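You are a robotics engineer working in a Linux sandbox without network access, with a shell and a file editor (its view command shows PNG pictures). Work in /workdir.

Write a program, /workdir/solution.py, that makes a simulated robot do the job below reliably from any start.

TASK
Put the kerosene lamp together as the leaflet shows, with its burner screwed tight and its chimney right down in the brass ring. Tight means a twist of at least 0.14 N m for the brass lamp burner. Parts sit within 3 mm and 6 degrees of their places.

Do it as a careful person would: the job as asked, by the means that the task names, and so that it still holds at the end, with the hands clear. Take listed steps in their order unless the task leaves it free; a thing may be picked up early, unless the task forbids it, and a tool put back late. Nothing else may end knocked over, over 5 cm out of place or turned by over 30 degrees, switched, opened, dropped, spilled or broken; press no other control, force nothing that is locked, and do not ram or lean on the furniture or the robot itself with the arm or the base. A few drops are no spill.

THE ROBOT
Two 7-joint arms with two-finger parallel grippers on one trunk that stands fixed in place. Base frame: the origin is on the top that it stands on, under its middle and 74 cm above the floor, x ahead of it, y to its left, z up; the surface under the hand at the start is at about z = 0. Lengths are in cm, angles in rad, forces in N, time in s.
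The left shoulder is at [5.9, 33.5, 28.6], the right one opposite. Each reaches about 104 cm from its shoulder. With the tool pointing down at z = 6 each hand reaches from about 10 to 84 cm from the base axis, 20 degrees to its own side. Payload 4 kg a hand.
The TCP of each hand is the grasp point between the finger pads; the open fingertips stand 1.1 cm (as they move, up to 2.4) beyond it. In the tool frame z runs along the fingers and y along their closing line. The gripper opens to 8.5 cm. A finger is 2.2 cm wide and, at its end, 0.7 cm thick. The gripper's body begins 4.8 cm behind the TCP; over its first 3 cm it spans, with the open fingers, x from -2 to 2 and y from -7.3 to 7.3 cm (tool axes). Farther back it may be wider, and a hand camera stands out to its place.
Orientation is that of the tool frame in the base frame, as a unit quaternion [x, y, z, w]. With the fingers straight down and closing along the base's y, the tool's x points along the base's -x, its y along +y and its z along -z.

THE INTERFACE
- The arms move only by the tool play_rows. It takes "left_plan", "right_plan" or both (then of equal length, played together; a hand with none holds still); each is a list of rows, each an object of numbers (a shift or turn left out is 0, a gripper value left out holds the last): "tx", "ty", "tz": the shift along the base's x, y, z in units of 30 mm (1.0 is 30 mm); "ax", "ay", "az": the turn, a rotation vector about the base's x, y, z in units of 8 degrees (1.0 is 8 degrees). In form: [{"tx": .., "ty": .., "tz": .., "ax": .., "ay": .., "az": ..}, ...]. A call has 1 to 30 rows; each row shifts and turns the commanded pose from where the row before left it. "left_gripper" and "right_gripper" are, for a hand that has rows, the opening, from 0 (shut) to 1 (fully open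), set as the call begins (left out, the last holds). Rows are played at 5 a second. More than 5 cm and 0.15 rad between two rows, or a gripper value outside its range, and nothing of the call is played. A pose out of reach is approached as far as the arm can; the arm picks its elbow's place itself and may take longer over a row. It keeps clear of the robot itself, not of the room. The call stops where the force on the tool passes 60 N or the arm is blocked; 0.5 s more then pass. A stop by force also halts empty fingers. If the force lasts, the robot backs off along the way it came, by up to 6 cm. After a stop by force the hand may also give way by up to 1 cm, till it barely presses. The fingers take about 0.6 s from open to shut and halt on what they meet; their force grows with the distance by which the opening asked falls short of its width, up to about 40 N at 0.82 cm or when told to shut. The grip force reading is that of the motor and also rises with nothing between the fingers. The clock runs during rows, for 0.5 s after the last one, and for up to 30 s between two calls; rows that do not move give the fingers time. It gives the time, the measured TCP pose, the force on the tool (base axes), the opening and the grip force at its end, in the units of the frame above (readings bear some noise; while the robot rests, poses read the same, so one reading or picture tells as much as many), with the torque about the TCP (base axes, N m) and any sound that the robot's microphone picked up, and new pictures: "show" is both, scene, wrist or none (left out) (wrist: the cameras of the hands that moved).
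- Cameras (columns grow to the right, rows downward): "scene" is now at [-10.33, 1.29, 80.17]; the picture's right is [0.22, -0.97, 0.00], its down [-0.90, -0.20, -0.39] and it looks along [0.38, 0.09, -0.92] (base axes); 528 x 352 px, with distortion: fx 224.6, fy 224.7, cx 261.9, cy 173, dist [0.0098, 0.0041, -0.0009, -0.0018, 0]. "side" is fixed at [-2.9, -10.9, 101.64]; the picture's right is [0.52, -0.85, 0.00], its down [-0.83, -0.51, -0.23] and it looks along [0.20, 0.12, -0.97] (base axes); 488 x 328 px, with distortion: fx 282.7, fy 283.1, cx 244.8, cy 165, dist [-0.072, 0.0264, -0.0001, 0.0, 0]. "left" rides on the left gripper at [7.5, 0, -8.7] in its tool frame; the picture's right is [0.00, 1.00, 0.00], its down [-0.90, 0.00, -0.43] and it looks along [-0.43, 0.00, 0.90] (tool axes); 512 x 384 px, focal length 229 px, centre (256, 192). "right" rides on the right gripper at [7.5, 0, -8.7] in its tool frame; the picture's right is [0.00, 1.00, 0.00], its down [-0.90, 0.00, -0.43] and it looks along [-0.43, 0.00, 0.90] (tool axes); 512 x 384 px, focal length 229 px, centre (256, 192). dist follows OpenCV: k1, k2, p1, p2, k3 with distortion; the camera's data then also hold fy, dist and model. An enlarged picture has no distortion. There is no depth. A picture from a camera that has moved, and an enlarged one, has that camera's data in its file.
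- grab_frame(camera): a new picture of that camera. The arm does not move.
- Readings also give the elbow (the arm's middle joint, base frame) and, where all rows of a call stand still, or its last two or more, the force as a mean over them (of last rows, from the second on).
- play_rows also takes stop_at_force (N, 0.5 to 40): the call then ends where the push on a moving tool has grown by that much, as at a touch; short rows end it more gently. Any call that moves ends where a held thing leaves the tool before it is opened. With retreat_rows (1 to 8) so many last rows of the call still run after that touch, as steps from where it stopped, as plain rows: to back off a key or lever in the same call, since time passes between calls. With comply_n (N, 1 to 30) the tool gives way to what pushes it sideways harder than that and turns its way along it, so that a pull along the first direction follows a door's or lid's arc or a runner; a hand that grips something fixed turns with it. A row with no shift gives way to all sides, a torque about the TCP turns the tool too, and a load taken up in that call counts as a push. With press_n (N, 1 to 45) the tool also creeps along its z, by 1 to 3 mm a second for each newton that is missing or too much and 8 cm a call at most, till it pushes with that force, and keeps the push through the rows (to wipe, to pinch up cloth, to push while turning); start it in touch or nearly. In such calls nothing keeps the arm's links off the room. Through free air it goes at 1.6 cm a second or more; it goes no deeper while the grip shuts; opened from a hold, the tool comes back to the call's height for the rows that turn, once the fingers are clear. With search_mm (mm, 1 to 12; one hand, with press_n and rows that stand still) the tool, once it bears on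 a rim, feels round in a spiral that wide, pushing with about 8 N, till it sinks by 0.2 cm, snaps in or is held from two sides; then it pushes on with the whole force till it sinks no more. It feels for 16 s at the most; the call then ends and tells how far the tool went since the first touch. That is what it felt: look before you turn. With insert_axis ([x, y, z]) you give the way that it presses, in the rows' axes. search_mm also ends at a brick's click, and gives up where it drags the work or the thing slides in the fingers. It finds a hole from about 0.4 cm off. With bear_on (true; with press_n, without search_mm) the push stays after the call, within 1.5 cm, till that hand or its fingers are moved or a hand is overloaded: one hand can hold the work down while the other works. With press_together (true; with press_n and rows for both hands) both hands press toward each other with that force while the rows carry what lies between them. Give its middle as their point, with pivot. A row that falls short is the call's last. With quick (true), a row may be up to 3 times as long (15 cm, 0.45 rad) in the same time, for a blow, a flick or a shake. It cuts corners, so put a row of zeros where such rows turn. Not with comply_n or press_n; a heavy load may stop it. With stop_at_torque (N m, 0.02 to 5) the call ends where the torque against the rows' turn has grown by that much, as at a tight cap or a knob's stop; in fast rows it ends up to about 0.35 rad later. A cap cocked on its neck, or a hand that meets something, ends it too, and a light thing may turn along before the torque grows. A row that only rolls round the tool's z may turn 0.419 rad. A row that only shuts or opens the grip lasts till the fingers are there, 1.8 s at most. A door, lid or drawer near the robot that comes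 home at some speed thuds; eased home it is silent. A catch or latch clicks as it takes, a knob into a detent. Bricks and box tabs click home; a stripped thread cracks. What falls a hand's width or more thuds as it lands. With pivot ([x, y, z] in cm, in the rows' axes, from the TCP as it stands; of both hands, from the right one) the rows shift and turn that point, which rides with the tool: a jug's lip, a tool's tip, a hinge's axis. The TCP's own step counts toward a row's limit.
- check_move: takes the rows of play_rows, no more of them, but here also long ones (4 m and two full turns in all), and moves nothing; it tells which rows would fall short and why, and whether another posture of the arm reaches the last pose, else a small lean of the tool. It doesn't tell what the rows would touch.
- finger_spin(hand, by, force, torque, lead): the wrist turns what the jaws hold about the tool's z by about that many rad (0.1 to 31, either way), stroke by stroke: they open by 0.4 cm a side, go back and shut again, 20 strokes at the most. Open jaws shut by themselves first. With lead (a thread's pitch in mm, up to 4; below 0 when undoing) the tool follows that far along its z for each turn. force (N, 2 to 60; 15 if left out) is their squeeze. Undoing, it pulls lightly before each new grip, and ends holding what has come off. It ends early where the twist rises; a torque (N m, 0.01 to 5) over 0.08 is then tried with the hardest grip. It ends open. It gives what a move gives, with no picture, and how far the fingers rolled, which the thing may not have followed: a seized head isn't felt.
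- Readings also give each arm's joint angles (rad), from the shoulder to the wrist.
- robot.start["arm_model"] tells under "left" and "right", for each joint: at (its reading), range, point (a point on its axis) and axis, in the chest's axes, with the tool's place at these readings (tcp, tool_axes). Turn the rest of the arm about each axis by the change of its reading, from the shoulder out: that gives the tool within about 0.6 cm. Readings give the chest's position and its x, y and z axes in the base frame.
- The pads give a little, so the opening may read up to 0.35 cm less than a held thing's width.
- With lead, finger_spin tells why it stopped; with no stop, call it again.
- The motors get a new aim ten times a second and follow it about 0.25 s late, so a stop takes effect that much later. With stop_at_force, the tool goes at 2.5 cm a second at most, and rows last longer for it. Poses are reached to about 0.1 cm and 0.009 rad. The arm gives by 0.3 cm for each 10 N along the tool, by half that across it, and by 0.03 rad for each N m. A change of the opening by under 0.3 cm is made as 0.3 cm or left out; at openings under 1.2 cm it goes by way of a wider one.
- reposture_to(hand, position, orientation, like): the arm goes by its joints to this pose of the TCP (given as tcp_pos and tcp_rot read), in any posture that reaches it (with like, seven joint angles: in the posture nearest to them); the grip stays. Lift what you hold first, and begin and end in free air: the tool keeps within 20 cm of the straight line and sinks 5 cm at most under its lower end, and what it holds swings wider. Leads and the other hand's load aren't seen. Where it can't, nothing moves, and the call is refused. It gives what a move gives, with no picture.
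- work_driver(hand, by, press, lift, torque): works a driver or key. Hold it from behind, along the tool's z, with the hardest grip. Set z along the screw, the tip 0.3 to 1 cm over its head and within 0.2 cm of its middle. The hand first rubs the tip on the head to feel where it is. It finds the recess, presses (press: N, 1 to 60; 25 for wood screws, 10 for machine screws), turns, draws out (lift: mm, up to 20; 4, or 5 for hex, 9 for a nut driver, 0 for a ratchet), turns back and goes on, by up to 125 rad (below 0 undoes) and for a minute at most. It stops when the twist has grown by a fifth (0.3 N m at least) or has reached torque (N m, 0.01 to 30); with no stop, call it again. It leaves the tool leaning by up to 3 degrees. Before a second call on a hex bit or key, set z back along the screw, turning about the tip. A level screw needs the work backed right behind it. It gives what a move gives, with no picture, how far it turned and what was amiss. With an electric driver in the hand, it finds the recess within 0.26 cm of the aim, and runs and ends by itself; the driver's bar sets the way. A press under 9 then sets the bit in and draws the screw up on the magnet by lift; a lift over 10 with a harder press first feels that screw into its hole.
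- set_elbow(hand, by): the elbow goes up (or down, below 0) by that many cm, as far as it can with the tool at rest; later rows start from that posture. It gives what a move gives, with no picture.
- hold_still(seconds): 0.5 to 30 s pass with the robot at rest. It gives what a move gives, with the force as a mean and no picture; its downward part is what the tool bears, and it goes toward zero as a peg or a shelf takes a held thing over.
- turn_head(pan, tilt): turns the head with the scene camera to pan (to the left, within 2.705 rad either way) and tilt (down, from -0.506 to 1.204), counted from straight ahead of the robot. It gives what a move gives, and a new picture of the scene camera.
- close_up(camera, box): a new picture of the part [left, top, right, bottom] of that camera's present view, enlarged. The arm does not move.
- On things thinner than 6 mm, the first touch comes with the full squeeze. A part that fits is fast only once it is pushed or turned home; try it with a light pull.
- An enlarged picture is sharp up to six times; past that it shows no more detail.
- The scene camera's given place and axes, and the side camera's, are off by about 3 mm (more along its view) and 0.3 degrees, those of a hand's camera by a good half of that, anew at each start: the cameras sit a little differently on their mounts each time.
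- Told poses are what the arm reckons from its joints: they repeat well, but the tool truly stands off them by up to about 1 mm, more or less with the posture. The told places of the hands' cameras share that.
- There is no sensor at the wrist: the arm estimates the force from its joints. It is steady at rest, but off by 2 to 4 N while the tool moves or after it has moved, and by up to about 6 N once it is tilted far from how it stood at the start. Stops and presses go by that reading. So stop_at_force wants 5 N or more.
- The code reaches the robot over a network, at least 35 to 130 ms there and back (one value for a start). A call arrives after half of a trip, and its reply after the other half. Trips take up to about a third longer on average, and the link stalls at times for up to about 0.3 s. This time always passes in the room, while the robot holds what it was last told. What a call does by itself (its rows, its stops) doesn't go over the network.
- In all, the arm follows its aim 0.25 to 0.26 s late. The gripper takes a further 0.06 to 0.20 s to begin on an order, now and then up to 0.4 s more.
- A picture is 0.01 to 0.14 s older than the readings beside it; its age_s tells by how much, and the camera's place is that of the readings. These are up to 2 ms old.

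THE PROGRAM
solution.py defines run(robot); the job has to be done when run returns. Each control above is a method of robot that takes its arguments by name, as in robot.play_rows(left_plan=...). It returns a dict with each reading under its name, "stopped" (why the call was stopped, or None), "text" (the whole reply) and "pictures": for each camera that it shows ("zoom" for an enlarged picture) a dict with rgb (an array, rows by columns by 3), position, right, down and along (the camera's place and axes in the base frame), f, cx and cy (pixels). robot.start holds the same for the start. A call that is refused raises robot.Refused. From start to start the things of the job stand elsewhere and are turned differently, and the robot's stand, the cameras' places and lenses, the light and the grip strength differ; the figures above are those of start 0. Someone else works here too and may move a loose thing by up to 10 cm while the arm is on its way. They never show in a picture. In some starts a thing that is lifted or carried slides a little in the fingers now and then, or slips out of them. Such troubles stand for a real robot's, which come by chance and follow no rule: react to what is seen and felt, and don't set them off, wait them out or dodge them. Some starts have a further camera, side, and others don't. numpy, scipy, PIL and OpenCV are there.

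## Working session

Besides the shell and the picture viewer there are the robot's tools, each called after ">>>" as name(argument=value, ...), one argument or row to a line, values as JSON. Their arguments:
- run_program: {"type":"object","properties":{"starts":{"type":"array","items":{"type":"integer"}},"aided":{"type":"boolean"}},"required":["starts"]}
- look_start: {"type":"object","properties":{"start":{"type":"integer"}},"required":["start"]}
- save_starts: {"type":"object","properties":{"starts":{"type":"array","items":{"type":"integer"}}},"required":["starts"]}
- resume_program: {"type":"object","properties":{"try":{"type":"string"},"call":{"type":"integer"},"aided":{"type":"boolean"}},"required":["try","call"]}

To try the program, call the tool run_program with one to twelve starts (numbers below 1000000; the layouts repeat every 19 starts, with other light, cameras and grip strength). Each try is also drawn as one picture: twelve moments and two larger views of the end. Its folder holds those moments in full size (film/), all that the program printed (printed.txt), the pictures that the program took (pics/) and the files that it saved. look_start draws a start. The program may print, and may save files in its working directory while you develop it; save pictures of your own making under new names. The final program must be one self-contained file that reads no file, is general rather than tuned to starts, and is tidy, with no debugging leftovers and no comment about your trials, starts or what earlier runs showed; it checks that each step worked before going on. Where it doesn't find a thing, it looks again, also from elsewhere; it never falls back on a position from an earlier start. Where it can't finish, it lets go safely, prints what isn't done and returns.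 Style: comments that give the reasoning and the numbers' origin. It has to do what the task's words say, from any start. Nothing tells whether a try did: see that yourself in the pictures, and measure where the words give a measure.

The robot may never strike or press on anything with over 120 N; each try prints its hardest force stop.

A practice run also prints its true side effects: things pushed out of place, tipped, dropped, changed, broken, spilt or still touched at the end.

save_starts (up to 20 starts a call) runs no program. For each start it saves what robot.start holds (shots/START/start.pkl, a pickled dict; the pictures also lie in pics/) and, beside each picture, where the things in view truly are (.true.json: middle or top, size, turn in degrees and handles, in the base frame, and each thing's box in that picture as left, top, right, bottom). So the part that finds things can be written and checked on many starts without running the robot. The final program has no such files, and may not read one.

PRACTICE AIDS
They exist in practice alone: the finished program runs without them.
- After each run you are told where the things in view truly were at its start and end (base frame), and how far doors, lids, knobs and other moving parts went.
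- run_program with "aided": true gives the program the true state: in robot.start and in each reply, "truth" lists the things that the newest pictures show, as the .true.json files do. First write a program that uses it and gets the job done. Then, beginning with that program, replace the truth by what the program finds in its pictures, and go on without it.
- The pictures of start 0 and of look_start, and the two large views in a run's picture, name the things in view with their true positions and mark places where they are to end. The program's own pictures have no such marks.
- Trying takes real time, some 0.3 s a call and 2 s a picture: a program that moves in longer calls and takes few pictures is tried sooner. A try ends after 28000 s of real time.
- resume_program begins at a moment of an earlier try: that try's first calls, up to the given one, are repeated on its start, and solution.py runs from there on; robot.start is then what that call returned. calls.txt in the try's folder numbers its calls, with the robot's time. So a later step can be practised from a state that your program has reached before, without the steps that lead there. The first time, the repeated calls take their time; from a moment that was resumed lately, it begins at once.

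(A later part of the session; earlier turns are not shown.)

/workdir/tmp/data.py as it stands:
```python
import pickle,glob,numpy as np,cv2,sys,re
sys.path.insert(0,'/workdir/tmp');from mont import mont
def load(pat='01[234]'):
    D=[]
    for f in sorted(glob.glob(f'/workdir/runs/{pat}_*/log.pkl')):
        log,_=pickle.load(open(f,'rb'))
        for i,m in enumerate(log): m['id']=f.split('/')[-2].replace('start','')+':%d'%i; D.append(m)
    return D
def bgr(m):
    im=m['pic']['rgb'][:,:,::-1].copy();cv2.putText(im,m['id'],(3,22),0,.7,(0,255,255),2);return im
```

>>> run_program(
  starts=[19,20,21,23,24,26,27,28,32,33,34,37],
  aided=true,
)

```text
start 19: the program ran to its end; ended at 219 s after 104 calls; force stops 0; side effects: none; picture: runs/020_start19/film.png
truly, at the start (base frame, cm): green lamp base middle [21.5, 14.2, 4.1], turned -50.0 degrees; lamp wick middle [21.9, 30.0, 4.4], turned -98.0 degrees; brass chimney ring middle [18.8, -3.0, 1.0], turned -40.0 degrees; steel flame dome middle [0.7, 24.2, 1.6], turned -175.0 degrees; glass lamp chimney middle [16.2, -22.7, 7.0], turned 48.0 degrees; brass lamp burner middle [22.7, 36.0, 4.4], turned -98.0 degrees; leaflet middle [48.2, 8.0, 13.3], turned -86.0 degrees; wooden parts holder middle [22.3, 33.0, 1.5], turned -98.0 degrees
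truly, at the end (base frame, cm): green lamp base middle [14.5, 10.4, 4.1], turned -48.0 degrees; lamp wick middle [21.9, 30.0, 4.4], turned -98.0 degrees; brass chimney ring middle [18.8, -3.0, 1.0], turned -40.0 degrees; steel flame dome middle [-6.8, 28.2, 1.5], turned -87.0 degrees; glass lamp chimney middle [16.2, -22.7, 7.0], turned 48.0 degrees; brass lamp burner middle [40.7, -27.8, 2.1], turned -86.0 degrees; leaflet middle [48.2, 8.0, 13.3], turned -86.0 degrees; wooden parts holder middle [22.3, 33.0, 1.5], turned -98.0 degrees
drops ['burner', 'dome']
burner: the right hand stopped on its way: stopped: the held thing left the tool
recovered burner t 88.5
dome: the right hand stopped on its way: out of reach
dome: the right hand stopped on its way: out of reach
dome: the right hand stopped on its way: out of reach
dome: the left hand stopped on its way: stopped: the held thing left the tool
dome: the left hand has no free way
dome: the left hand has no free way
giving up on the dome
the left hand has no free way
Not done: burner, wick, ring, dome, chimney
twists [] t 218.5 cpu 12

start 20: the program ran to its end; ended at 243 s after 164 calls; force stops 0; side effects: none; picture: runs/020_start20/film.png
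truly, at the start (base frame, cm): green lamp base middle [21.0, 1.5, 4.1], turned 149.0 degrees; lamp wick middle [18.0, 21.5, 4.4], turned -96.0 degrees; brass chimney ring middle [30.5, -23.7, 1.0], turned 39.0 degrees; steel flame dome middle [25.0, -10.0, 1.6], turned 116.0 degrees; glass lamp chimney middle [23.3, -43.9, 7.0], turned 11.0 degrees; brass lamp burner middle [18.6, 27.5, 4.4], turned -96.0 degrees; leaflet middle [44.6, 6.5, 13.3], turned -94.0 degrees
truly, at the end (base frame, cm): green lamp base middle [21.0, 1.5, 4.1], turned 149.0 degrees; lamp wick middle [52.9, -27.2, 0.6], turned -165.0 degrees; brass chimney ring middle [30.5, -23.7, 1.0], turned 39.0 degrees; steel flame dome middle [25.0, -10.0, 1.6], turned 116.0 degrees; glass lamp chimney middle [23.3, -43.9, 7.0], turned 11.0 degrees; brass lamp burner middle [9.0, -13.8, 2.1], turned 107.0 degrees; wooden parts holder middle [18.3, 24.4, 1.5], turned -96.0 degrees; leaflet middle [44.6, 6.5, 13.3], turned -94.0 degrees
drops ['burner', 'wick']
burner: the right hand stopped on its way: stopped: the held thing left the tool
recovered burner t 164.1
wick: the right hand stopped on its way: stopped: the held thing left the tool
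recovered wick t 224.6
Not done: burner, wick, ring, dome, chimney
twists [] t 242.7 cpu 20

start 21: the program ran to its end; ended at 180 s after 106 calls; force stops 0; side effects: none; picture: runs/020_start21/film.png
truly, at the start (base frame, cm): green lamp base middle [17.3, 14.7, 4.1], turned 147.0 degrees; lamp wick middle [29.3, 35.0, 4.4], turned -71.0 degrees; brass chimney ring middle [19.2, 0.5, 1.0], turned 30.0 degrees; steel flame dome middle [36.2, 51.3, 1.6], turned -122.0 degrees; glass lamp chimney middle [25.8, -23.3, 7.0], turned -174.0 degrees; brass lamp burner middle [27.3, 40.6, 4.4], turned -71.0 degrees; leaflet middle [45.2, 14.4, 13.3], turned -91.0 degrees; wooden parts holder middle [28.3, 37.8, 1.5], turned -71.0 degrees
truly, at the end (base frame, cm): green lamp base middle [17.3, 14.7, 4.1], turned 147.0 degrees; lamp wick middle [56.7, 48.8, 0.6], turned 7.0 degrees; brass chimney ring middle [19.2, 0.5, 1.0], turned 30.0 degrees; steel flame dome middle [36.2, 51.3, 1.6], turned -122.0 degrees; glass lamp chimney middle [25.8, -23.3, 7.0], turned -174.0 degrees; brass lamp burner middle [16.5, -13.0, 2.1], turned -167.0 degrees; leaflet middle [45.2, 14.4, 13.3], turned -91.0 degrees; wooden parts holder middle [28.4, 37.7, 1.5], turned -72.0 degrees
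drops ['burner', 'wick']
burner: the left hand stopped on its way: stopped: the held thing left the tool
recovered burner t 64.2
wick: the left hand stopped on its way: stopped: the held thing left the tool
recovered wick t 158.2
Not done: burner, wick, ring, dome, chimney
twists [] t 180.2 cpu 14

start 23: the program ran to its end; ended at 264 s after 137 calls; force stops 0; side effects: none; picture: runs/020_start23/film.png
truly, at the start (base frame, cm): green lamp base middle [22.1, 9.8, 4.1], turned 38.0 degrees; lamp wick middle [21.5, 28.6, 4.4], turned -119.0 degrees; brass chimney ring middle [19.7, -11.8, 1.0], turned 111.0 degrees; steel flame dome middle [38.1, 28.4, 1.6], turned 124.0 degrees; glass lamp chimney middle [28.9, -25.4, 7.0], turned -49.0 degrees; brass lamp burner middle [24.4, 33.8, 4.4], turned -119.0 degrees; leaflet middle [53.6, 16.4, 13.3], turned -88.0 degrees; wooden parts holder middle [23.0, 31.2, 1.5], turned -119.0 degrees
truly, at the end (base frame, cm): green lamp base middle [22.1, 9.8, 4.1], turned 38.0 degrees; lamp wick middle [56.7, -17.6, 0.6], turned 6.0 degrees; brass chimney ring middle [19.7, -11.8, 1.0], turned 111.0 degrees; steel flame dome middle [32.4, -12.9, 1.6], turned 42.0 degrees; glass lamp chimney middle [28.9, -25.4, 7.0], turned -49.0 degrees; brass lamp burner middle [24.4, 33.9, 4.4], turned -119.0 degrees; leaflet middle [53.6, 16.4, 13.3], turned -88.0 degrees; wooden parts holder middle [23.0, 31.2, 1.5], turned -119.0 degrees
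drops ['wick', 'dome']
wick: the right hand stopped on its way: stopped: the held thing left the tool
recovered wick t 128.4
dome: the left hand stopped on its way: stopped: the held thing left the tool
recovered dome t 245.1
Not done: burner, wick, ring, dome, chimney
twists [] t 264.2 cpu 15

start 24: the program ran to its end; ended at 213 s after 118 calls; force stops 0; side effects: none; picture: runs/020_start24/film.png
truly, at the start (base frame, cm): green lamp base middle [22.3, -10.5, 4.1], turned -68.0 degrees; lamp wick middle [22.2, 24.3, 4.4], turned -109.0 degrees; brass chimney ring middle [25.9, -28.5, 1.0], turned 25.0 degrees; steel flame dome middle [34.9, 2.9, 1.6], turned 154.0 degrees; glass lamp chimney middle [37.4, -30.5, 7.0], turned 106.0 degrees; brass lamp burner middle [24.2, 29.9, 4.4], turned -109.0 degrees; leaflet middle [50.8, -1.7, 13.3], turned -94.0 degrees
truly, at the end (base frame, cm): green lamp base middle [22.3, -10.5, 4.1], turned -68.0 degrees; lamp wick middle [22.3, 24.3, 4.4], turned -109.0 degrees; brass chimney ring middle [25.9, -28.5, 1.0], turned 25.0 degrees; steel flame dome middle [27.9, 5.5, 1.6], turned -47.0 degrees; glass lamp chimney middle [37.4, -30.5, 7.0], turned 106.0 degrees; brass lamp burner middle [14.9, 7.1, 2.1], turned -119.0 degrees; wooden parts holder middle [23.3, 27.1, 1.5], turned -109.0 degrees
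drops ['burner', 'dome']
burner: the right hand stopped on its way: stopped: the held thing left the tool
recovered burner t 89.4
dome: the left hand stopped on its way: stopped: the held thing left the tool
recovered dome t 195.1
Not done: burner, wick, ring, dome, chimney
twists [] t 213.4 cpu 13

start 26: the program ran to its end; ended at 764 s after 1522 calls; force stops 0; side effects: none; picture: runs/020_start26/film.png
truly, at the start (base frame, cm): green lamp base middle [27.9, 24.8, 4.1], turned 50.0 degrees; lamp wick middle [36.1, 40.2, 4.4], turned -97.0 degrees; brass chimney ring middle [7.2, -14.2, 1.0], turned 77.0 degrees; steel flame dome middle [18.6, 12.1, 1.6], turned 126.0 degrees; glass lamp chimney middle [28.7, -23.9, 7.0], turned 118.0 degrees; brass lamp burner middle [36.8, 46.1, 4.4], turned -97.0 degrees; leaflet middle [51.4, 10.2, 13.3], turned -102.0 degrees; wooden parts holder middle [36.5, 43.2, 1.5], turned -97.0 degrees
truly, at the end (base frame, cm): green lamp base middle [27.9, 24.8, 4.1], turned 50.0 degrees; lamp wick middle [56.3, 49.5, 0.6], turned 15.0 degrees; brass chimney ring middle [7.2, -14.2, 1.0], turned 77.0 degrees; steel flame dome middle [18.6, 12.1, 1.6], turned 126.0 degrees; glass lamp chimney middle [28.7, -23.9, 7.0], turned 118.0 degrees; brass lamp burner middle [33.1, 29.8, 1.8], turned -94.0 degrees; leaflet middle [51.4, 10.2, 13.3], turned -102.0 degrees; wooden parts holder middle [36.5, 43.2, 1.5], turned -97.0 degrees
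drops ['burner', 'wick']
burner: the left hand stopped on its way: stopped: the held thing left the tool
burner: the burner is nowhere to be seen
burner: the burner is nowhere to be seen
burner: the burner is nowhere to be seen
burner: the burner is nowhere to be seen
burner: the burner is nowhere to be seen
giving up on the burner
wick: the left hand stopped on its way: stopped: the held thing left the tool
wick: the wick isn't where it was
wick: the wick lies differently than it seemed
recovered wick t 740.9
Not done: burner, wick, ring, dome, chimney
twists [] t 764.0 cpu 185

start 27: the program ran to its end; ended at 178 s after 107 calls; force stops 0; side effects: none; picture: runs/020_start27/film.png
truly, at the start (base frame, cm): green lamp base middle [15.8, -11.8, 4.1], turned 137.0 degrees; lamp wick middle [9.8, 10.1, 4.4], turned -102.0 degrees; brass chimney ring middle [34.0, -26.1, 1.0], turned 148.0 degrees; steel flame dome middle [35.9, 2.1, 1.6], turned 156.0 degrees; glass lamp chimney middle [34.0, -43.9, 7.0], turned 31.0 degrees; brass lamp burner middle [11.0, 16.0, 4.4], turned -102.0 degrees; leaflet middle [53.2, -14.6, 13.3], turned -95.0 degrees
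truly, at the end (base frame, cm): green lamp base middle [15.8, -11.8, 4.1], turned 137.0 degrees; lamp wick middle [9.8, 10.1, 4.4], turned -102.0 degrees; brass chimney ring middle [34.0, -26.1, 1.0], turned 148.0 degrees; steel flame dome middle [26.4, 2.4, 1.6], turned -135.0 degrees; glass lamp chimney middle [34.0, -43.9, 7.0], turned 31.0 degrees; brass lamp burner middle [10.9, 16.0, 4.4], turned -114.0 degrees; leaflet middle [53.2, -14.6, 13.3], turned -95.0 degrees
drops ['burner', 'dome']
burner: the right hand stopped on its way: stopped: the held thing left the tool
burner: no hand can get at the burner
burner: no hand can get at the burner
burner: no hand can get at the burner
burner: no hand can get at the burner
burner: no hand can get at the burner
giving up on the burner
dome: the dome isn't where it was
dome: the right hand stopped on its way: stopped: the held thing left the tool
recovered dome t 162.0
Not done: burner, wick, ring, dome, chimney
twists [] t 177.5 cpu 12

start 28: the program ran to its end; ended at 170 s after 97 calls; force stops 0; side effects: none; picture: runs/020_start28/film.png
truly, at the start (base frame, cm): green lamp base middle [21.5, -12.0, 4.1], turned -62.0 degrees; lamp wick middle [28.8, 25.5, 4.4], turned -70.0 degrees; brass chimney ring middle [21.7, -27.3, 1.0], turned -38.0 degrees; steel flame dome middle [24.7, 5.9, 1.6], turned -154.0 degrees; glass lamp chimney middle [22.4, -44.6, 7.0], turned 148.0 degrees; brass lamp burner middle [26.8, 31.1, 4.4], turned -70.0 degrees; leaflet middle [44.5, -13.4, 13.3], turned -92.0 degrees
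truly, at the end (base frame, cm): green lamp base middle [21.5, -12.0, 4.1], turned -62.0 degrees; lamp wick middle [58.4, 25.2, 0.6], turned 168.0 degrees; brass chimney ring middle [21.7, -27.3, 1.0], turned -38.0 degrees; steel flame dome middle [24.7, 5.9, 1.6], turned -154.0 degrees; glass lamp chimney middle [22.4, -44.6, 7.0], turned 148.0 degrees; brass lamp burner middle [9.3, 13.8, 2.1], turned -3.0 degrees; leaflet middle [44.5, -13.4, 13.3], turned -92.0 degrees; wooden parts holder middle [27.8, 28.3, 1.5], turned -71.0 degrees
drops ['burner', 'wick']
burner: the right hand stopped on its way: stopped: the held thing left the tool
recovered burner t 92.2
wick: the right hand stopped on its way: stopped: the held thing left the tool
recovered wick t 145.7
Not done: burner, wick, ring, dome, chimney
twists [] t 169.6 cpu 13

start 32: the program ran to its end; ended at 206 s after 128 calls; force stops 0; side effects: none; picture: runs/020_start32/film.png
truly, at the start (base frame, cm): green lamp base middle [21.9, -0.8, 4.1], turned 10.0 degrees; lamp wick middle [25.1, 22.6, 4.4], turned -123.0 degrees; brass chimney ring middle [9.2, -22.9, 1.0], turned -25.0 degrees; steel flame dome middle [35.8, 2.9, 1.6], turned 113.0 degrees; glass lamp chimney middle [25.1, -29.5, 7.0], turned 11.0 degrees; brass lamp burner middle [28.3, 27.6, 4.4], turned -123.0 degrees; leaflet middle [53.8, 6.1, 13.3], turned -80.0 degrees
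truly, at the end (base frame, cm): green lamp base middle [21.9, -0.8, 4.1], turned 10.0 degrees; lamp wick middle [56.6, 48.4, 0.6], turned -164.0 degrees; brass chimney ring middle [9.2, -22.9, 1.0], turned -25.0 degrees; steel flame dome middle [35.4, -18.2, 1.6], turned -40.0 degrees; glass lamp chimney middle [25.1, -29.5, 7.0], turned 11.0 degrees; brass lamp burner middle [28.3, 27.6, 4.4], turned -123.0 degrees; wooden parts holder middle [26.7, 25.1, 1.5], turned -123.0 degrees; leaflet middle [53.8, 6.1, 13.3], turned -80.0 degrees
drops ['wick', 'dome']
wick: the right hand stopped on its way: stopped: the held thing left the tool
recovered wick t 65.5
dome: the dome isn't where it was
dome: the right hand stopped on its way: stopped: the held thing left the tool
recovered dome t 186.9
Not done: burner, wick, ring, dome, chimney
twists [] t 205.6 cpu 13

start 33: the program ran to its end; ended at 123 s after 75 calls; force stops 0; side effects: none; picture: runs/020_start33/film.png
truly, at the start (base frame, cm): green lamp base middle [19.8, 21.7, 4.1], turned 80.0 degrees; lamp wick middle [27.8, 40.7, 4.4], turned -105.0 degrees; brass chimney ring middle [23.5, -5.9, 1.0], turned 179.0 degrees; steel flame dome middle [29.9, 7.6, 1.6], turned -67.0 degrees; glass lamp chimney middle [12.9, -19.1, 7.0], turned 117.0 degrees; brass lamp burner middle [29.4, 46.5, 4.4], turned -105.0 degrees; leaflet middle [50.6, -1.4, 13.3], turned -76.0 degrees; wooden parts holder middle [28.6, 43.6, 1.5], turned -105.0 degrees
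truly, at the end (base frame, cm): green lamp base middle [19.8, 21.7, 4.1], turned 80.0 degrees; lamp wick middle [27.8, 40.7, 4.4], turned -105.0 degrees; brass chimney ring middle [23.5, -5.9, 1.0], turned 179.0 degrees; steel flame dome middle [14.9, 6.9, 1.6], turned -37.0 degrees; glass lamp chimney middle [12.9, -19.1, 7.0], turned 117.0 degrees; brass lamp burner middle [41.0, 33.0, 2.1], turned 127.0 degrees; wooden parts holder middle [28.6, 43.6, 1.5], turned -105.0 degrees
drops ['burner', 'dome']
burner: the left hand stopped on its way: stopped: the held thing left the tool
recovered burner t 72.9
dome: the left hand stopped on its way: stopped: the held thing left the tool
recovered dome t 106.8
Not done: burner, wick, ring, dome, chimney
twists [] t 122.8 cpu 9

start 34: the program ran to its end; ended at 562 s after 1158 calls; force stops 0; side effects: none; picture: runs/020_start34/film.png
truly, at the start (base frame, cm): green lamp base middle [21.0, -12.1, 4.1], turned -145.0 degrees; lamp wick middle [23.4, 19.8, 4.4], turned -79.0 degrees; brass chimney ring middle [22.5, -25.2, 1.0], turned 157.0 degrees; steel flame dome middle [23.8, 10.8, 1.6], turned 95.0 degrees; glass lamp chimney middle [35.5, -23.8, 7.0], turned -81.0 degrees; brass lamp burner middle [22.2, 25.7, 4.4], turned -79.0 degrees; leaflet middle [51.1, 6.5, 13.3], turned -100.0 degrees
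truly, at the end (base frame, cm): green lamp base middle [21.0, -12.1, 4.1], turned -145.0 degrees; lamp wick middle [23.3, 14.1, 3.7], turned 0.0 degrees; brass chimney ring middle [22.5, -25.2, 1.0], turned 157.0 degrees; steel flame dome middle [23.8, 10.8, 1.6], turned 95.0 degrees; glass lamp chimney middle [35.5, -23.8, 7.0], turned -81.0 degrees; brass lamp burner middle [23.0, 20.2, 5.1], turned -98.0 degrees; leaflet middle [51.1, 6.5, 13.3], turned -100.0 degrees
drops ['burner', 'wick']
burner: the right hand stopped on its way: stopped: the held thing left the tool
burner: the burner is nowhere to be seen
burner: the burner is nowhere to be seen
burner: the burner is nowhere to be seen
burner: the burner is nowhere to be seen
burner: the burner is nowhere to be seen
giving up on the burner
wick: the wick isn't where it was
wick: the left hand stopped on its way: stopped: the held thing left the tool
wick: the wick lies differently than it seemed
wick: the wick isn't where it was
wick: the wick lies differently than it seemed
wick: the wick isn't where it was
giving up on the wick
Not done: burner, wick, ring, dome, chimney
twists [] t 561.7 cpu 129

start 37: the program ran to its end; ended at 242 s after 128 calls; force stops 0; side effects: none; picture: runs/020_start37/film.png
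truly, at the start (base frame, cm): green lamp base middle [25.5, 14.0, 4.1], turned -99.0 degrees; lamp wick middle [12.7, 15.5, 4.4], turned -93.0 degrees; brass chimney ring middle [21.9, 1.2, 1.0], turned -2.0 degrees; steel flame dome middle [30.8, -10.2, 1.6], turned -153.0 degrees; glass lamp chimney middle [30.4, -27.3, 7.0], turned 155.0 degrees; brass lamp burner middle [13.0, 21.5, 4.4], turned -93.0 degrees; leaflet middle [51.4, -3.4, 13.3], turned -98.0 degrees
truly, at the end (base frame, cm): green lamp base middle [25.5, 14.0, 4.1], turned -99.0 degrees; lamp wick middle [22.6, 35.8, 0.6], turned -124.0 degrees; brass chimney ring middle [21.9, 1.2, 1.0], turned -2.0 degrees; steel flame dome middle [22.8, -10.8, 1.6], turned -73.0 degrees; glass lamp chimney middle [30.4, -27.3, 7.0], turned 155.0 degrees; brass lamp burner middle [13.0, 21.5, 4.4], turned -93.0 degrees
drops ['wick', 'dome']
wick: the right hand stopped on its way: stopped: the held thing left the tool
recovered wick t 67.8
dome: the right hand stopped on its way: stopped: the held thing left the tool
recovered dome t 226.0
Not done: burner, wick, ring, dome, chimney
twists [] t 242.3 cpu 15
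```

```bash
cd /workdir/runs; grep -n "" 020_start19/trace.txt | sed -n '/RESULT burner/,$p' | cut -c1-220 | head -60; echo; sed -n '/DROP burner/,$p' 020_start27/trace.txt | cut -c1-220 | head -14
```

```text
26: 51  88.5 p19   RESULT burner True 0.27949331376801545 [('burner', [23.5, 9.3, 17.5], 0, -86.0)]
27: 51  88.5 p19   set_aside 
28: 52  88.5 p20    held -> burner 0.73 foot [23.43  9.3  15.35] tilt 0.3 ERR [-0.08  0.01 -0.1 ] ttilt 0 off [-0.    0.03 -0.  ] gap 3.8
29: 52  88.5 p20    putting_down -> (array([ 40.67, -27.81,   3.38]), 'yaw -1.57 lean -0.01', 'slant -0.01')
30: 54  93.7 p21    held -> burner 0.75 foot [ 40.59 -27.82  15.52] tilt 0.2 ERR [-0.02 -0.01 -0.13] ttilt 0 off [-0.03 -0.05  0.01] gap 3.8
31: 56  98.5 p21    stopped: stopped in row 9 (right hand): the force on the tool changed by as much as was asked; the 
32: 56  98.5 p21    release ('tcp', array([ 40.71, -27.71,   3.24]), 'foot', array([ 40.63, -27.72,  -0.13]), 'F', [-0.7, 0.3, 0.6])
33: 58 101.7 p21   set_aside -> [('burner', [40.7, -27.8, 2.1], 0, -86.0)]
34: 58 101.7 p21    picking -> ('dome', 'right', 'yaw 1.05 lean 0.18', True, '')
35: 60 109.7 p21    TROUBLE in pick the right hand stopped on its way: out of reach
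36: 60 109.7 p21   withdraw 
37: 61 110.5 p21    TROUBLE in withdraw the right hand stopped on its way: out of reach
38: 61 110.5 p21    picking -> ('dome', 'right', 'yaw 1.05 lean 0.18', True, '')
39: 62 111.5 p21    TROUBLE in pick the right hand stopped on its way: out of reach
40: 62 111.5 p21   withdraw 
41: 63 112.4 p21    TROUBLE in withdraw the right hand stopped on its way: out of reach
42: 63 112.4 p21    picking -> ('dome', 'right', 'yaw 1.05 lean 0.18', True, '')
43: 64 113.4 p21    TROUBLE in pick the right hand stopped on its way: out of reach
44: 64 113.4 p21   withdraw 
45: 65 114.3 p21    TROUBLE in withdraw the right hand stopped on its way: out of reach
46: 65 114.3 p21    picking -> ('dome', 'left', 'yaw 0.79 lean 0.55', False, '')
47: 70 135.0 p22     examine -> left dome 0.63 foot [ 0.73 24.41 -0.17] tilt 0.0 ERR [ 0.03  0.21 -0.17] ttilt 0 guess 0.69
48: 72 136.8 p23     examine -> left dome 0.70 foot [ 0.77 24.44  0.  ] tilt 0.0 ERR [0.07 0.24 0.  ] ttilt 0 guess 0.63
49: 75 143.0 p23    DROP dome at [ 0.78 24.45 14.67]
50: 77 145.4 p23    TROUBLE in pick the left hand stopped on its way: stopped: the held thing left the tool
51: 77 145.4 p23   withdraw 
52: 79 148.0 p23    park ('left', np.float64(0.0))
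53: 82 155.9 p24    examine -> scene dome 0.63 foot [-7.61 28.83  1.9 ] tilt 98.7 ERR [ 0.57 -0.04  0.06] ttilt 99 guess 0.00
54: 82 155.9 p24    picking -> ('dome', 'left', 'yaw -0.51 lean 0.55', False, '')
55: 85 168.8 p25     examine -> left dome 0.67 foot [-8.03 28.87  1.77] tilt 99.5 ERR [ 0.17  0.03 -0.09] ttilt 99 guess 0.63
56: 88 173.7 p26     examine -> left dome 0.84 foot [-8.02 28.85  1.8 ] tilt 99.5 ERR [ 0.18  0.01 -0.06] ttilt 99 guess 0.67
57: 92 181.7 p26   pick -> ('gap', 3.08)
58: 92 181.7 p26   set_aside 
59: 93 181.7 p27    held -> dome 0.82 foot [-8.01 28.92 17.35] tilt 98.7 ERR [ 0.19 -0.02  0.01] ttilt 99 off [ 0.05  0.09 -0.05] gap 3.08
60: 93 181.7 p27    putting_down -> (array([54.33, 55.28,  2.68]), 'yaw 2.13 lean 0.68', 'slant 2.27')
61: 93 181.7 p27    TROUBLE in set_aside the left hand has no free way
62: 93 181.7 p27   withdraw 
63: 94 183.8 p27   set_aside 
64: 95 183.8 p28    held -> dome 0.84 foot [-8.   28.92 25.04] tilt 98.4 ERR [ 0.19 -0.02  0.01] ttilt 98 off [ 0.   -0.05 -0.04] gap 3.08
65: 95 183.8 p28    putting_down -> (array([54.31, 55.24,  2.71]), 'yaw 2.13 lean 0.68', 'slant 2.27')
66: 95 183.8 p28    TROUBLE in set_aside the left hand has no free way
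67: 95 183.8 p28   withdraw 
68: 95 183.8 p28   set_aside 
69: 96 183.8 p29    held -> dome 0.82 foot [-8.01 28.93 25.02] tilt 98.4 ERR [ 0.19 -0.02 -0.01] ttilt 98 off [-0.    0.   -0.02] gap 3.08
70: 96 183.8 p29    putting_down -> (array([54.31, 55.24,  2.74]), 'yaw 2.13 lean 0.68', 'slant 2.27')
71: 96 183.8 p29    TROUBLE in set_aside the left hand has no free way
72: 96 183.8 p29   set_aside 
73: 97 183.8 p30    held -> dome 0.82 foot [-8.01 28.93 25.02] tilt 98.4 ERR [ 0.19 -0.02 -0.01] ttilt 98 off [ 0.  0. -0.] gap 3.08
74: 97 183.8 p30    putting_down -> (array([54.31, 55.24,  2.74]), 'yaw 2.13 lean 0.68', 'slant 2.27')
75: 97 183.8 p30    TROUBLE in set_aside the left hand has no free way
76:100 203.5 p30   stopped: stopped in row 20 (left hand): the force on the tool changed by as much as was asked; the 
77:100 203.5 p30   release ('tcp', array([-7.36, 28.54,  2.7 ]), 'foot', array([-7.99, 28.95,  1.68]), 'F', [2.8, -1.7, 3.3])
78:102 206.8 p30   park ('left',)

 30  40.5 p16    DROP burner at [10.8  15.85 14.51]
 32  42.7 p16    TROUBLE in pick the right hand stopped on its way: stopped: the held thing left the tool
 32  42.7 p16   withdraw 
 34  45.4 p16    park ('right', np.float64(-0.0))
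 37  53.0 p17    examine -> scene burner 0.77 foot [11.73 15.81  4.19] tilt 176.7 ERR [ 0.72 -0.22 -2.26] ttilt 0 guess 0.00
 37  53.0 p17     TROUBLE in picking no hand can get at the burner
 37  53.0 p17   withdraw 
 37  53.0 p17     TROUBLE in picking no hand can get at the burner
 37  53.0 p17   withdraw 
 37  53.0 p17     TROUBLE in picking no hand can get at the burner
 37  53.0 p17   withdraw 
 37  53.0 p17     TROUBLE in picking no hand can get at the burner
 37  53.0 p17   withdraw 
 37  53.0 p17     TROUBLE in picking no hand can get at the burner
```

```bash
cd /workdir/runs; sed -n '/DROP burner/,$p' 020_start26/trace.txt | cut -c1-200 | head -24; echo;  sed -n '/DROP burner/,$p' 020_start34/trace.txt | cut -c1-200 | head -20; cat ../tmp/show.py ../tmp/calls.py
```

```text
 31  43.8 p15   DROP burner at [33.78 29.48 15.49]
 33  46.0 p15   withdraw 
 35  48.8 p15    park ('left', np.float64(0.0))
 37  52.6 p16    examine -> scene burner 0.34 foot [32.64 28.38 -0.12] tilt 1.7 ERR [-0.52 -1.43  0.13] ttilt 90 guess 0.00
 43  52.6 p22    tiles -> ('scene', 6)
 44  52.6 p23    examine -> scene burner 0.15 foot [35.63 44.79  2.31] tilt 0.6 ERR [ 2.55 15.    2.56] ttilt 90 guess 0.36
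 45  52.6 p24    examine -> scene burner 0.15 foot [35.63 44.85  2.32] tilt 0.8 ERR [ 2.53 15.02  2.57] ttilt 90 guess 0.35
 46  52.6 p25    examine -> scene burner 0.20 foot [38.57 42.34 -0.03] tilt 1.9 ERR [ 5.54 12.52  0.22] ttilt 90 guess 0.31
 47  52.6 p26    examine -> left burner 0.14 foot [33.2  28.33 -0.  ] tilt 0.7 ERR [ 0.12 -1.45  0.25] ttilt 90 guess 0.00
 53  52.6 p32    tiles -> ('left', 6)
 54  52.6 p33    examine -> left burner 0.20 foot [36.94 46.18  0.07] tilt 2.3 ERR [ 3.89 16.32  0.32] ttilt 90 guess 0.38
 55  52.6 p34    examine -> left burner 0.18 foot [34.35 29.7   2.31] tilt 1.2 ERR [ 1.26 -0.06  2.56] ttilt 90 guess 0.33
 55  52.6 p34    park ('right', np.float64(-0.0))
 57  58.0 p35    examine -> scene burner 0.33 foot [32.64 28.38 -0.12] tilt 1.9 ERR [-0.52 -1.43  0.13] ttilt 90 guess 0.00
 63  58.0 p41    tiles -> ('scene', 6)
 64  58.0 p42    examine -> scene burner 0.17 foot [37.19 46.43  0.04] tilt 0.5 ERR [ 4.09 16.61  0.29] ttilt 90 guess 0.36
 65  58.0 p43    examine -> scene burner 0.16 foot [35.61 44.76  2.31] tilt 0.8 ERR [ 2.53 14.98  2.56] ttilt 90 guess 0.35
 66  58.0 p44    examine -> scene burner 0.19 foot [38.61 42.34 -0.04] tilt 1.5 ERR [ 5.56 12.53  0.21] ttilt 90 guess 0.32
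 70  58.0 p48    tiles -> ('right', 4)
 70  58.0 p48    park ('left', np.float64(0.8))
 73  66.7 p49    examine -> scene burner 0.34 foot [32.66 28.38 -0.13] tilt 2.1 ERR [-0.51 -1.42  0.12] ttilt 90 guess 0.00
 79  66.7 p55    tiles -> ('scene', 6)
 80  66.7 p56    examine -> scene burner 0.17 foot [37.2  46.42  0.04] tilt 0.5 ERR [ 4.09 16.6   0.29] ttilt 90 guess 0.35
 81  66.7 p57    examine -> scene burner 0.15 foot [35.63 44.81  2.32] tilt 0.1 ERR [ 2.53 15.01  2.57] ttilt 90 guess 0.34

 32  43.5 p16   DROP burner at [23.47 22.46 15.45]
 34  45.8 p16   withdraw 
 36  48.5 p16    park ('right', np.float64(-0.0))
 38  54.7 p17    examine -> scene burner 0.20 foot [22.71 21.27 -0.02] tilt 0.7 ERR [ 0.63 -0.31 -3.17] ttilt 43 guess 0.00
 44  54.7 p23    tiles -> ('scene', 6)
 45  54.7 p24    examine -> scene burner 0.19 foot [22.04 25.77  0.01] tilt 2.1 ERR [ 0.01  4.13 -3.14] ttilt 43 guess 0.44
 46  54.7 p25    examine -> scene burner 0.18 foot [21.15 24.79  2.29] tilt 1.4 ERR [-0.91  3.21 -0.86] ttilt 43 guess 0.43
 47  54.7 p26    examine -> scene burner 0.24 foot [21.92 21.72  2.31] tilt 1.6 ERR [-0.23  0.14 -0.84] ttilt 43 guess 0.38
 48  54.7 p27    examine -> scene burner 0.25 foot [21.85 21.62  2.33] tilt 1.8 ERR [-0.27  0.09 -0.82] ttilt 43 guess 0.35
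 49  54.7 p28    examine -> scene burner 0.12 foot [22.24 17.37  0.01] tilt 0.9 ERR [ 0.12 -4.25 -3.14] ttilt 43 guess 0.35
 50  54.7 p29    examine -> scene burner 0.13 foot [20.96 16.91  2.3 ] tilt 1.2 ERR [-1.17 -4.72 -0.85] ttilt 43 guess 0.35
 51  54.7 p30    examine -> right burner 0.17 foot [23.1  20.68 -0.  ] tilt 1.3 ERR [ 0.98 -0.96 -3.16] ttilt 43 guess 0.00
 55  54.7 p34    tiles -> ('right', 4)
 56  54.7 p35    examine -> right burner 0.19 foot [22.  22.   2.3] tilt 1.3 ERR [-0.05  0.41 -0.85] ttilt 43 guess 0.30
 56  54.7 p35    park ('left', np.float64(0.0))
 58  59.3 p36    examine -> scene burner 0.20 foot [22.68 21.3  -0.03] tilt 1.1 ERR [ 0.62 -0.3  -3.18] ttilt 43 guess 0.00
 64  59.3 p42    tiles -> ('scene', 6)
 65  59.3 p43    examine -> scene burner 0.19 foot [22.11 25.78  0.01] tilt 1.5 ERR [ 0.04  4.14 -3.14] ttilt 43 guess 0.44
 66  59.3 p44    examine -> scene burner 0.20 foot [21.45 24.88  2.3 ] tilt 1.3 ERR [-0.65  3.33 -0.85] ttilt 43 guess 0.44
 67  59.3 p45    examine -> scene burner 0.24 foot [21.93 21.72  2.31] tilt 1.6 ERR [-0.22  0.14 -0.84] ttilt 43 guess 0.38
import sys,pickle,glob
from data import *
C={}
def get(s):
    r,i=s.split(':')
    if r not in C: C[r]=pickle.load(open(glob.glob(f'/workdir/runs/{r.replace("_","_start")}/log.pkl')[0],'rb'))[0]
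    m=C[r][int(i)];m['id']=s;return m
if __name__=='__main__': mont([bgr(get(a)) for a in sys.argv[1:]],4,'/workdir/tmp/a.png',.75)
import pickle,sys,numpy as np
log,calls=pickle.load(open(sys.argv[1]+'/log.pkl','rb'))
a,b=int(sys.argv[2]),int(sys.argv[3]);t0=0
for i,(c,arg,r) in enumerate(calls):
    dt=r.get('clock',t0)-t0;t0=r.get('clock',t0)
    if a<=i+1<=b:
        h=arg.get('hand') or ('left' if 'left_plan' in arg else 'right')
        print(i+1,c[:6],'sim %.1f wall %.1f'%(dt,r['wall'][1]-r['wall'][0]),{k[-7:]:(round(v,2) if isinstance(v,float) else v) for k,v in arg.items() if k not in('box','position','orientation','like')},*([h[0],r[h+'_tcp_pos'],'F',r[h+'_force'],'T',r[h+'_torque'],r[h+'_finger_gap'],r[h+'_grasp_force'],np.round(r[h+'_joint angles'],1).tolist() if len(sys.argv)>4 else '',r['stopped'] or ''] if h+'_force' in r else []))
```

```bash
cd /workdir/tmp; python calls.py ../runs/020_start19 58 70 q | cut -c1-260; python - <<'EOF'
import pickle
log,calls=pickle.load(open('/workdir/runs/020_start19/log.pkl','rb'))
for i in(58,59,60): print(calls[i][2]['text'][:900],'\n')
EOF
python show.py 020_26:16 020_26:26 020_27:17 020_34:17 020_34:30 020_34:21 020_19:25 020_19:27
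```

```text
58 play_r sim 2.0 wall 4.5 {'ht_plan': 7} r [40.67, -27.78, 17.47] F [-0.8, 1.0, 1.3] T [-0.13, 0.07, 0.0] 6.0 0.0 [-0.2, 0.3, -0.4, 2.0, 0.1, 0.9, 1.3] 
59 play_r sim 6.9 wall 14.9 {'ht_plan': 30, 'gripper': 0.64} r [7.59, 21.17, 17.76] F [-0.8, -0.6, 0.3] T [0.0, -0.23, 0.05] 5.4 0.0 [1.1, 0.8, -0.9, 1.5, 0.8, 1.1, 1.8] 
60 play_r sim 1.1 wall 2.9 {'ht_plan': 6, 'gripper': 0.64} r [5.19, 22.53, 17.79] F [-0.3, -0.2, 2.1] T [-0.2, 0.22, 0.16] 5.4 0.1 [1.2, 0.8, -0.9, 1.4, 0.8, 1.2, 1.9] 
61 play_r sim 0.8 wall 1.8 {'ht_plan': 4} r [5.16, 22.53, 18.02] F [-0.2, 1.4, -0.3] T [-0.22, 0.02, 0.27] 5.4 0.2 [1.2, 0.8, -0.9, 1.4, 0.8, 1.2, 1.9] 
62 play_r sim 1.0 wall 2.2 {'ht_plan': 3, 'gripper': 0.64} r [5.16, 22.53, 17.99] F [-0.2, 1.4, -0.3] T [-0.23, 0.02, 0.27] 5.4 0.0 [1.2, 0.8, -0.9, 1.4, 0.8, 1.2, 1.9] 
63 play_r sim 0.9 wall 2.1 {'ht_plan': 4} r [5.16, 22.53, 18.0] F [-0.2, 1.3, -0.3] T [-0.23, 0.03, 0.26] 5.4 0.0 [1.2, 0.8, -0.9, 1.4, 0.8, 1.2, 1.9] 
64 play_r sim 1.0 wall 2.0 {'ht_plan': 3, 'gripper': 0.64} r [5.16, 22.53, 18.0] F [-0.3, 1.3, -0.3] T [-0.23, 0.01, 0.27] 5.4 0.1 [1.2, 0.8, -0.9, 1.4, 0.8, 1.2, 1.9] 
65 play_r sim 0.9 wall 1.8 {'ht_plan': 4} r [5.16, 22.53, 18.0] F [-0.2, 1.4, -0.3] T [-0.25, 0.02, 0.26] 5.4 0.0 [1.2, 0.8, -0.9, 1.4, 0.8, 1.2, 1.9] 
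66 play_r sim 6.9 wall 12.9 {'ht_plan': 30} r [32.65, -19.49, 34.83] F [0.4, -0.6, 0.2] T [-0.02, 0.41, 0.21] 5.4 0.1 [0.2, 0.0, -0.3, 1.7, 0.0, 1.5, 0.7] 
67 play_r sim 4.0 wall 7.5 {'ht_plan': 17} r [33.06, -33.03, 42.0] F [0.1, 0.3, 1.0] T [-0.15, 0.16, 0.28] 5.4 0.0 [-0.1, -0.1, -0.1, 1.6, -0.0, 1.7, 0.0] 
68 play_r sim 6.8 wall 11.8 {'ft_plan': 30, 'gripper': 0.64} l [2.38, 23.69, 34.48] F [1.4, 1.4, 1.8] T [-0.18, 0.23, 0.05] 5.45 0.0 [0.7, -0.3, -1.0, 2.0, 0.0, 1.8, 0.5] 
69 play_r sim 3.0 wall 6.9 {'ft_plan': 12, 'gripper': 0.64} l [0.95, 23.96, 17.98] F [2.2, 1.7, 2.7] T [-0.42, 0.43, 0.06] 5.45 0.0 [0.0, -0.5, -1.8, 2.3, -0.2, 1.2, 0.7] 
70 close_ sim 0.0 wall 1.1 {'camera': 'left'}
clock: 108.6
left_tcp_pos: [28.27, 48.19, 42.06]
left_tcp_rot: [0.956, 0.293, -0.005, -0.001]
left_force: [3.5, 0.3, 0.8]
left_torque: [0.03, 0.44, -0.1]
left_finger_gap: 8.53
left_grasp_force: 0.1
left_joint angles: [-0.291, -0.11, 0.264, 1.593, 0.033, 1.662, -0.04]
left_elbow: [1.61, 32.31, 70.4]
right_tcp_pos: [7.59, 21.17, 17.76]
right_tcp_rot: [-0.412, 0.907, 0.033, 0.078]
right_force: [-0.8, -0.6, 0.3]
right_torque: [0.0, -0.23, 0.05]
right_finger_gap: 5.4
right_grasp_force: 0.0
right_joint angles: [1.114, 0.756, -0.888, 1.485, 0.785, 1.147, 1.829]
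right_elbow: [19.29, -7.79, 59.6]
right joints allow a turn about the tool's z of: [0.349, -1.396]
chest position: [0.01, -0.01, 28.57]
chest axes: [[1.0, 0.0, 0.0], [0.0, 1.0, 0.0], [0.0, 0.0, 1.0]]
head pan, tilt: [0.0, 1.199] 

clock: 109.7
left_tcp_pos: [28.27, 48.2, 42.06]
left_tcp_rot: [0.956, 0.293, -0.005, -0.001]
left_force: [3.5, 0.3, 0.9]
left_torque: [0.03, 0.44, -0.1]
left_finger_gap: 8.53
left_grasp_force: 0.0
left_joint angles: [-0.291, -0.11, 0.264, 1.593, 0.033, 1.662, -0.04]
left_elbow: [1.61, 32.31, 70.4]
right_tcp_pos: [5.19, 22.53, 17.79]
right_tcp_rot: [-0.446, 0.891, 0.038, 0.076]
right_force: [-0.3, -0.2, 2.1]
right_torque: [-0.2, 0.22, 0.16]
right_finger_gap: 5.4
right_grasp_force: 0.1
right_joint angles: [1.162, 0.782, -0.897, 1.443, 0.801, 1.162, 1.869]
right_elbow: [18.29, -6.41, 58.81]
right hand out of reach, approached as far as the arm can: row 2 (row 2: the arm would meet the other arm; short by 1.0 cm and 0.035 rad)
right joints allow a turn about the tool's z of: [0.349, 0.0]
chest position: [0.01, -0.01, 28.57]
chest axes: [[1.0, 0.0, 0.0], [0.0, 1.0, 0.0], [0.0, 0.0, 1.0]]
head 

clock: 110.5
left_tcp_pos: [28.27, 48.19, 42.06]
left_tcp_rot: [0.956, 0.293, -0.005, -0.001]
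left_force: [3.5, 0.2, 0.8]
left_torque: [0.03, 0.44, -0.1]
left_finger_gap: 8.53
left_grasp_force: 0.1
left_joint angles: [-0.291, -0.11, 0.264, 1.593, 0.033, 1.662, -0.04]
left_elbow: [1.61, 32.31, 70.4]
right_tcp_pos: [5.16, 22.53, 18.02]
right_tcp_rot: [-0.445, 0.891, 0.038, 0.076]
right_force: [-0.2, 1.4, -0.3]
right_torque: [-0.22, 0.02, 0.27]
right_finger_gap: 5.4
right_grasp_force: 0.2
right_joint angles: [1.162, 0.778, -0.899, 1.44, 0.799, 1.166, 1.871]
right_elbow: [18.3, -6.5, 58.9]
right hand out of reach, approached as far as the arm can: row 1 (row 1: the arm would meet the other arm; short by 1.1 cm and 0.0 rad)
right joints allow a turn about the tool's z of: [0.349, 0.0]
chest position: [0.01, -0.01, 28.57]
chest axes: [[1.0, 0.0, 0.0], [0.0, 1.0, 0.0], [0.0, 0.0, 1.0]]
head pan 
```

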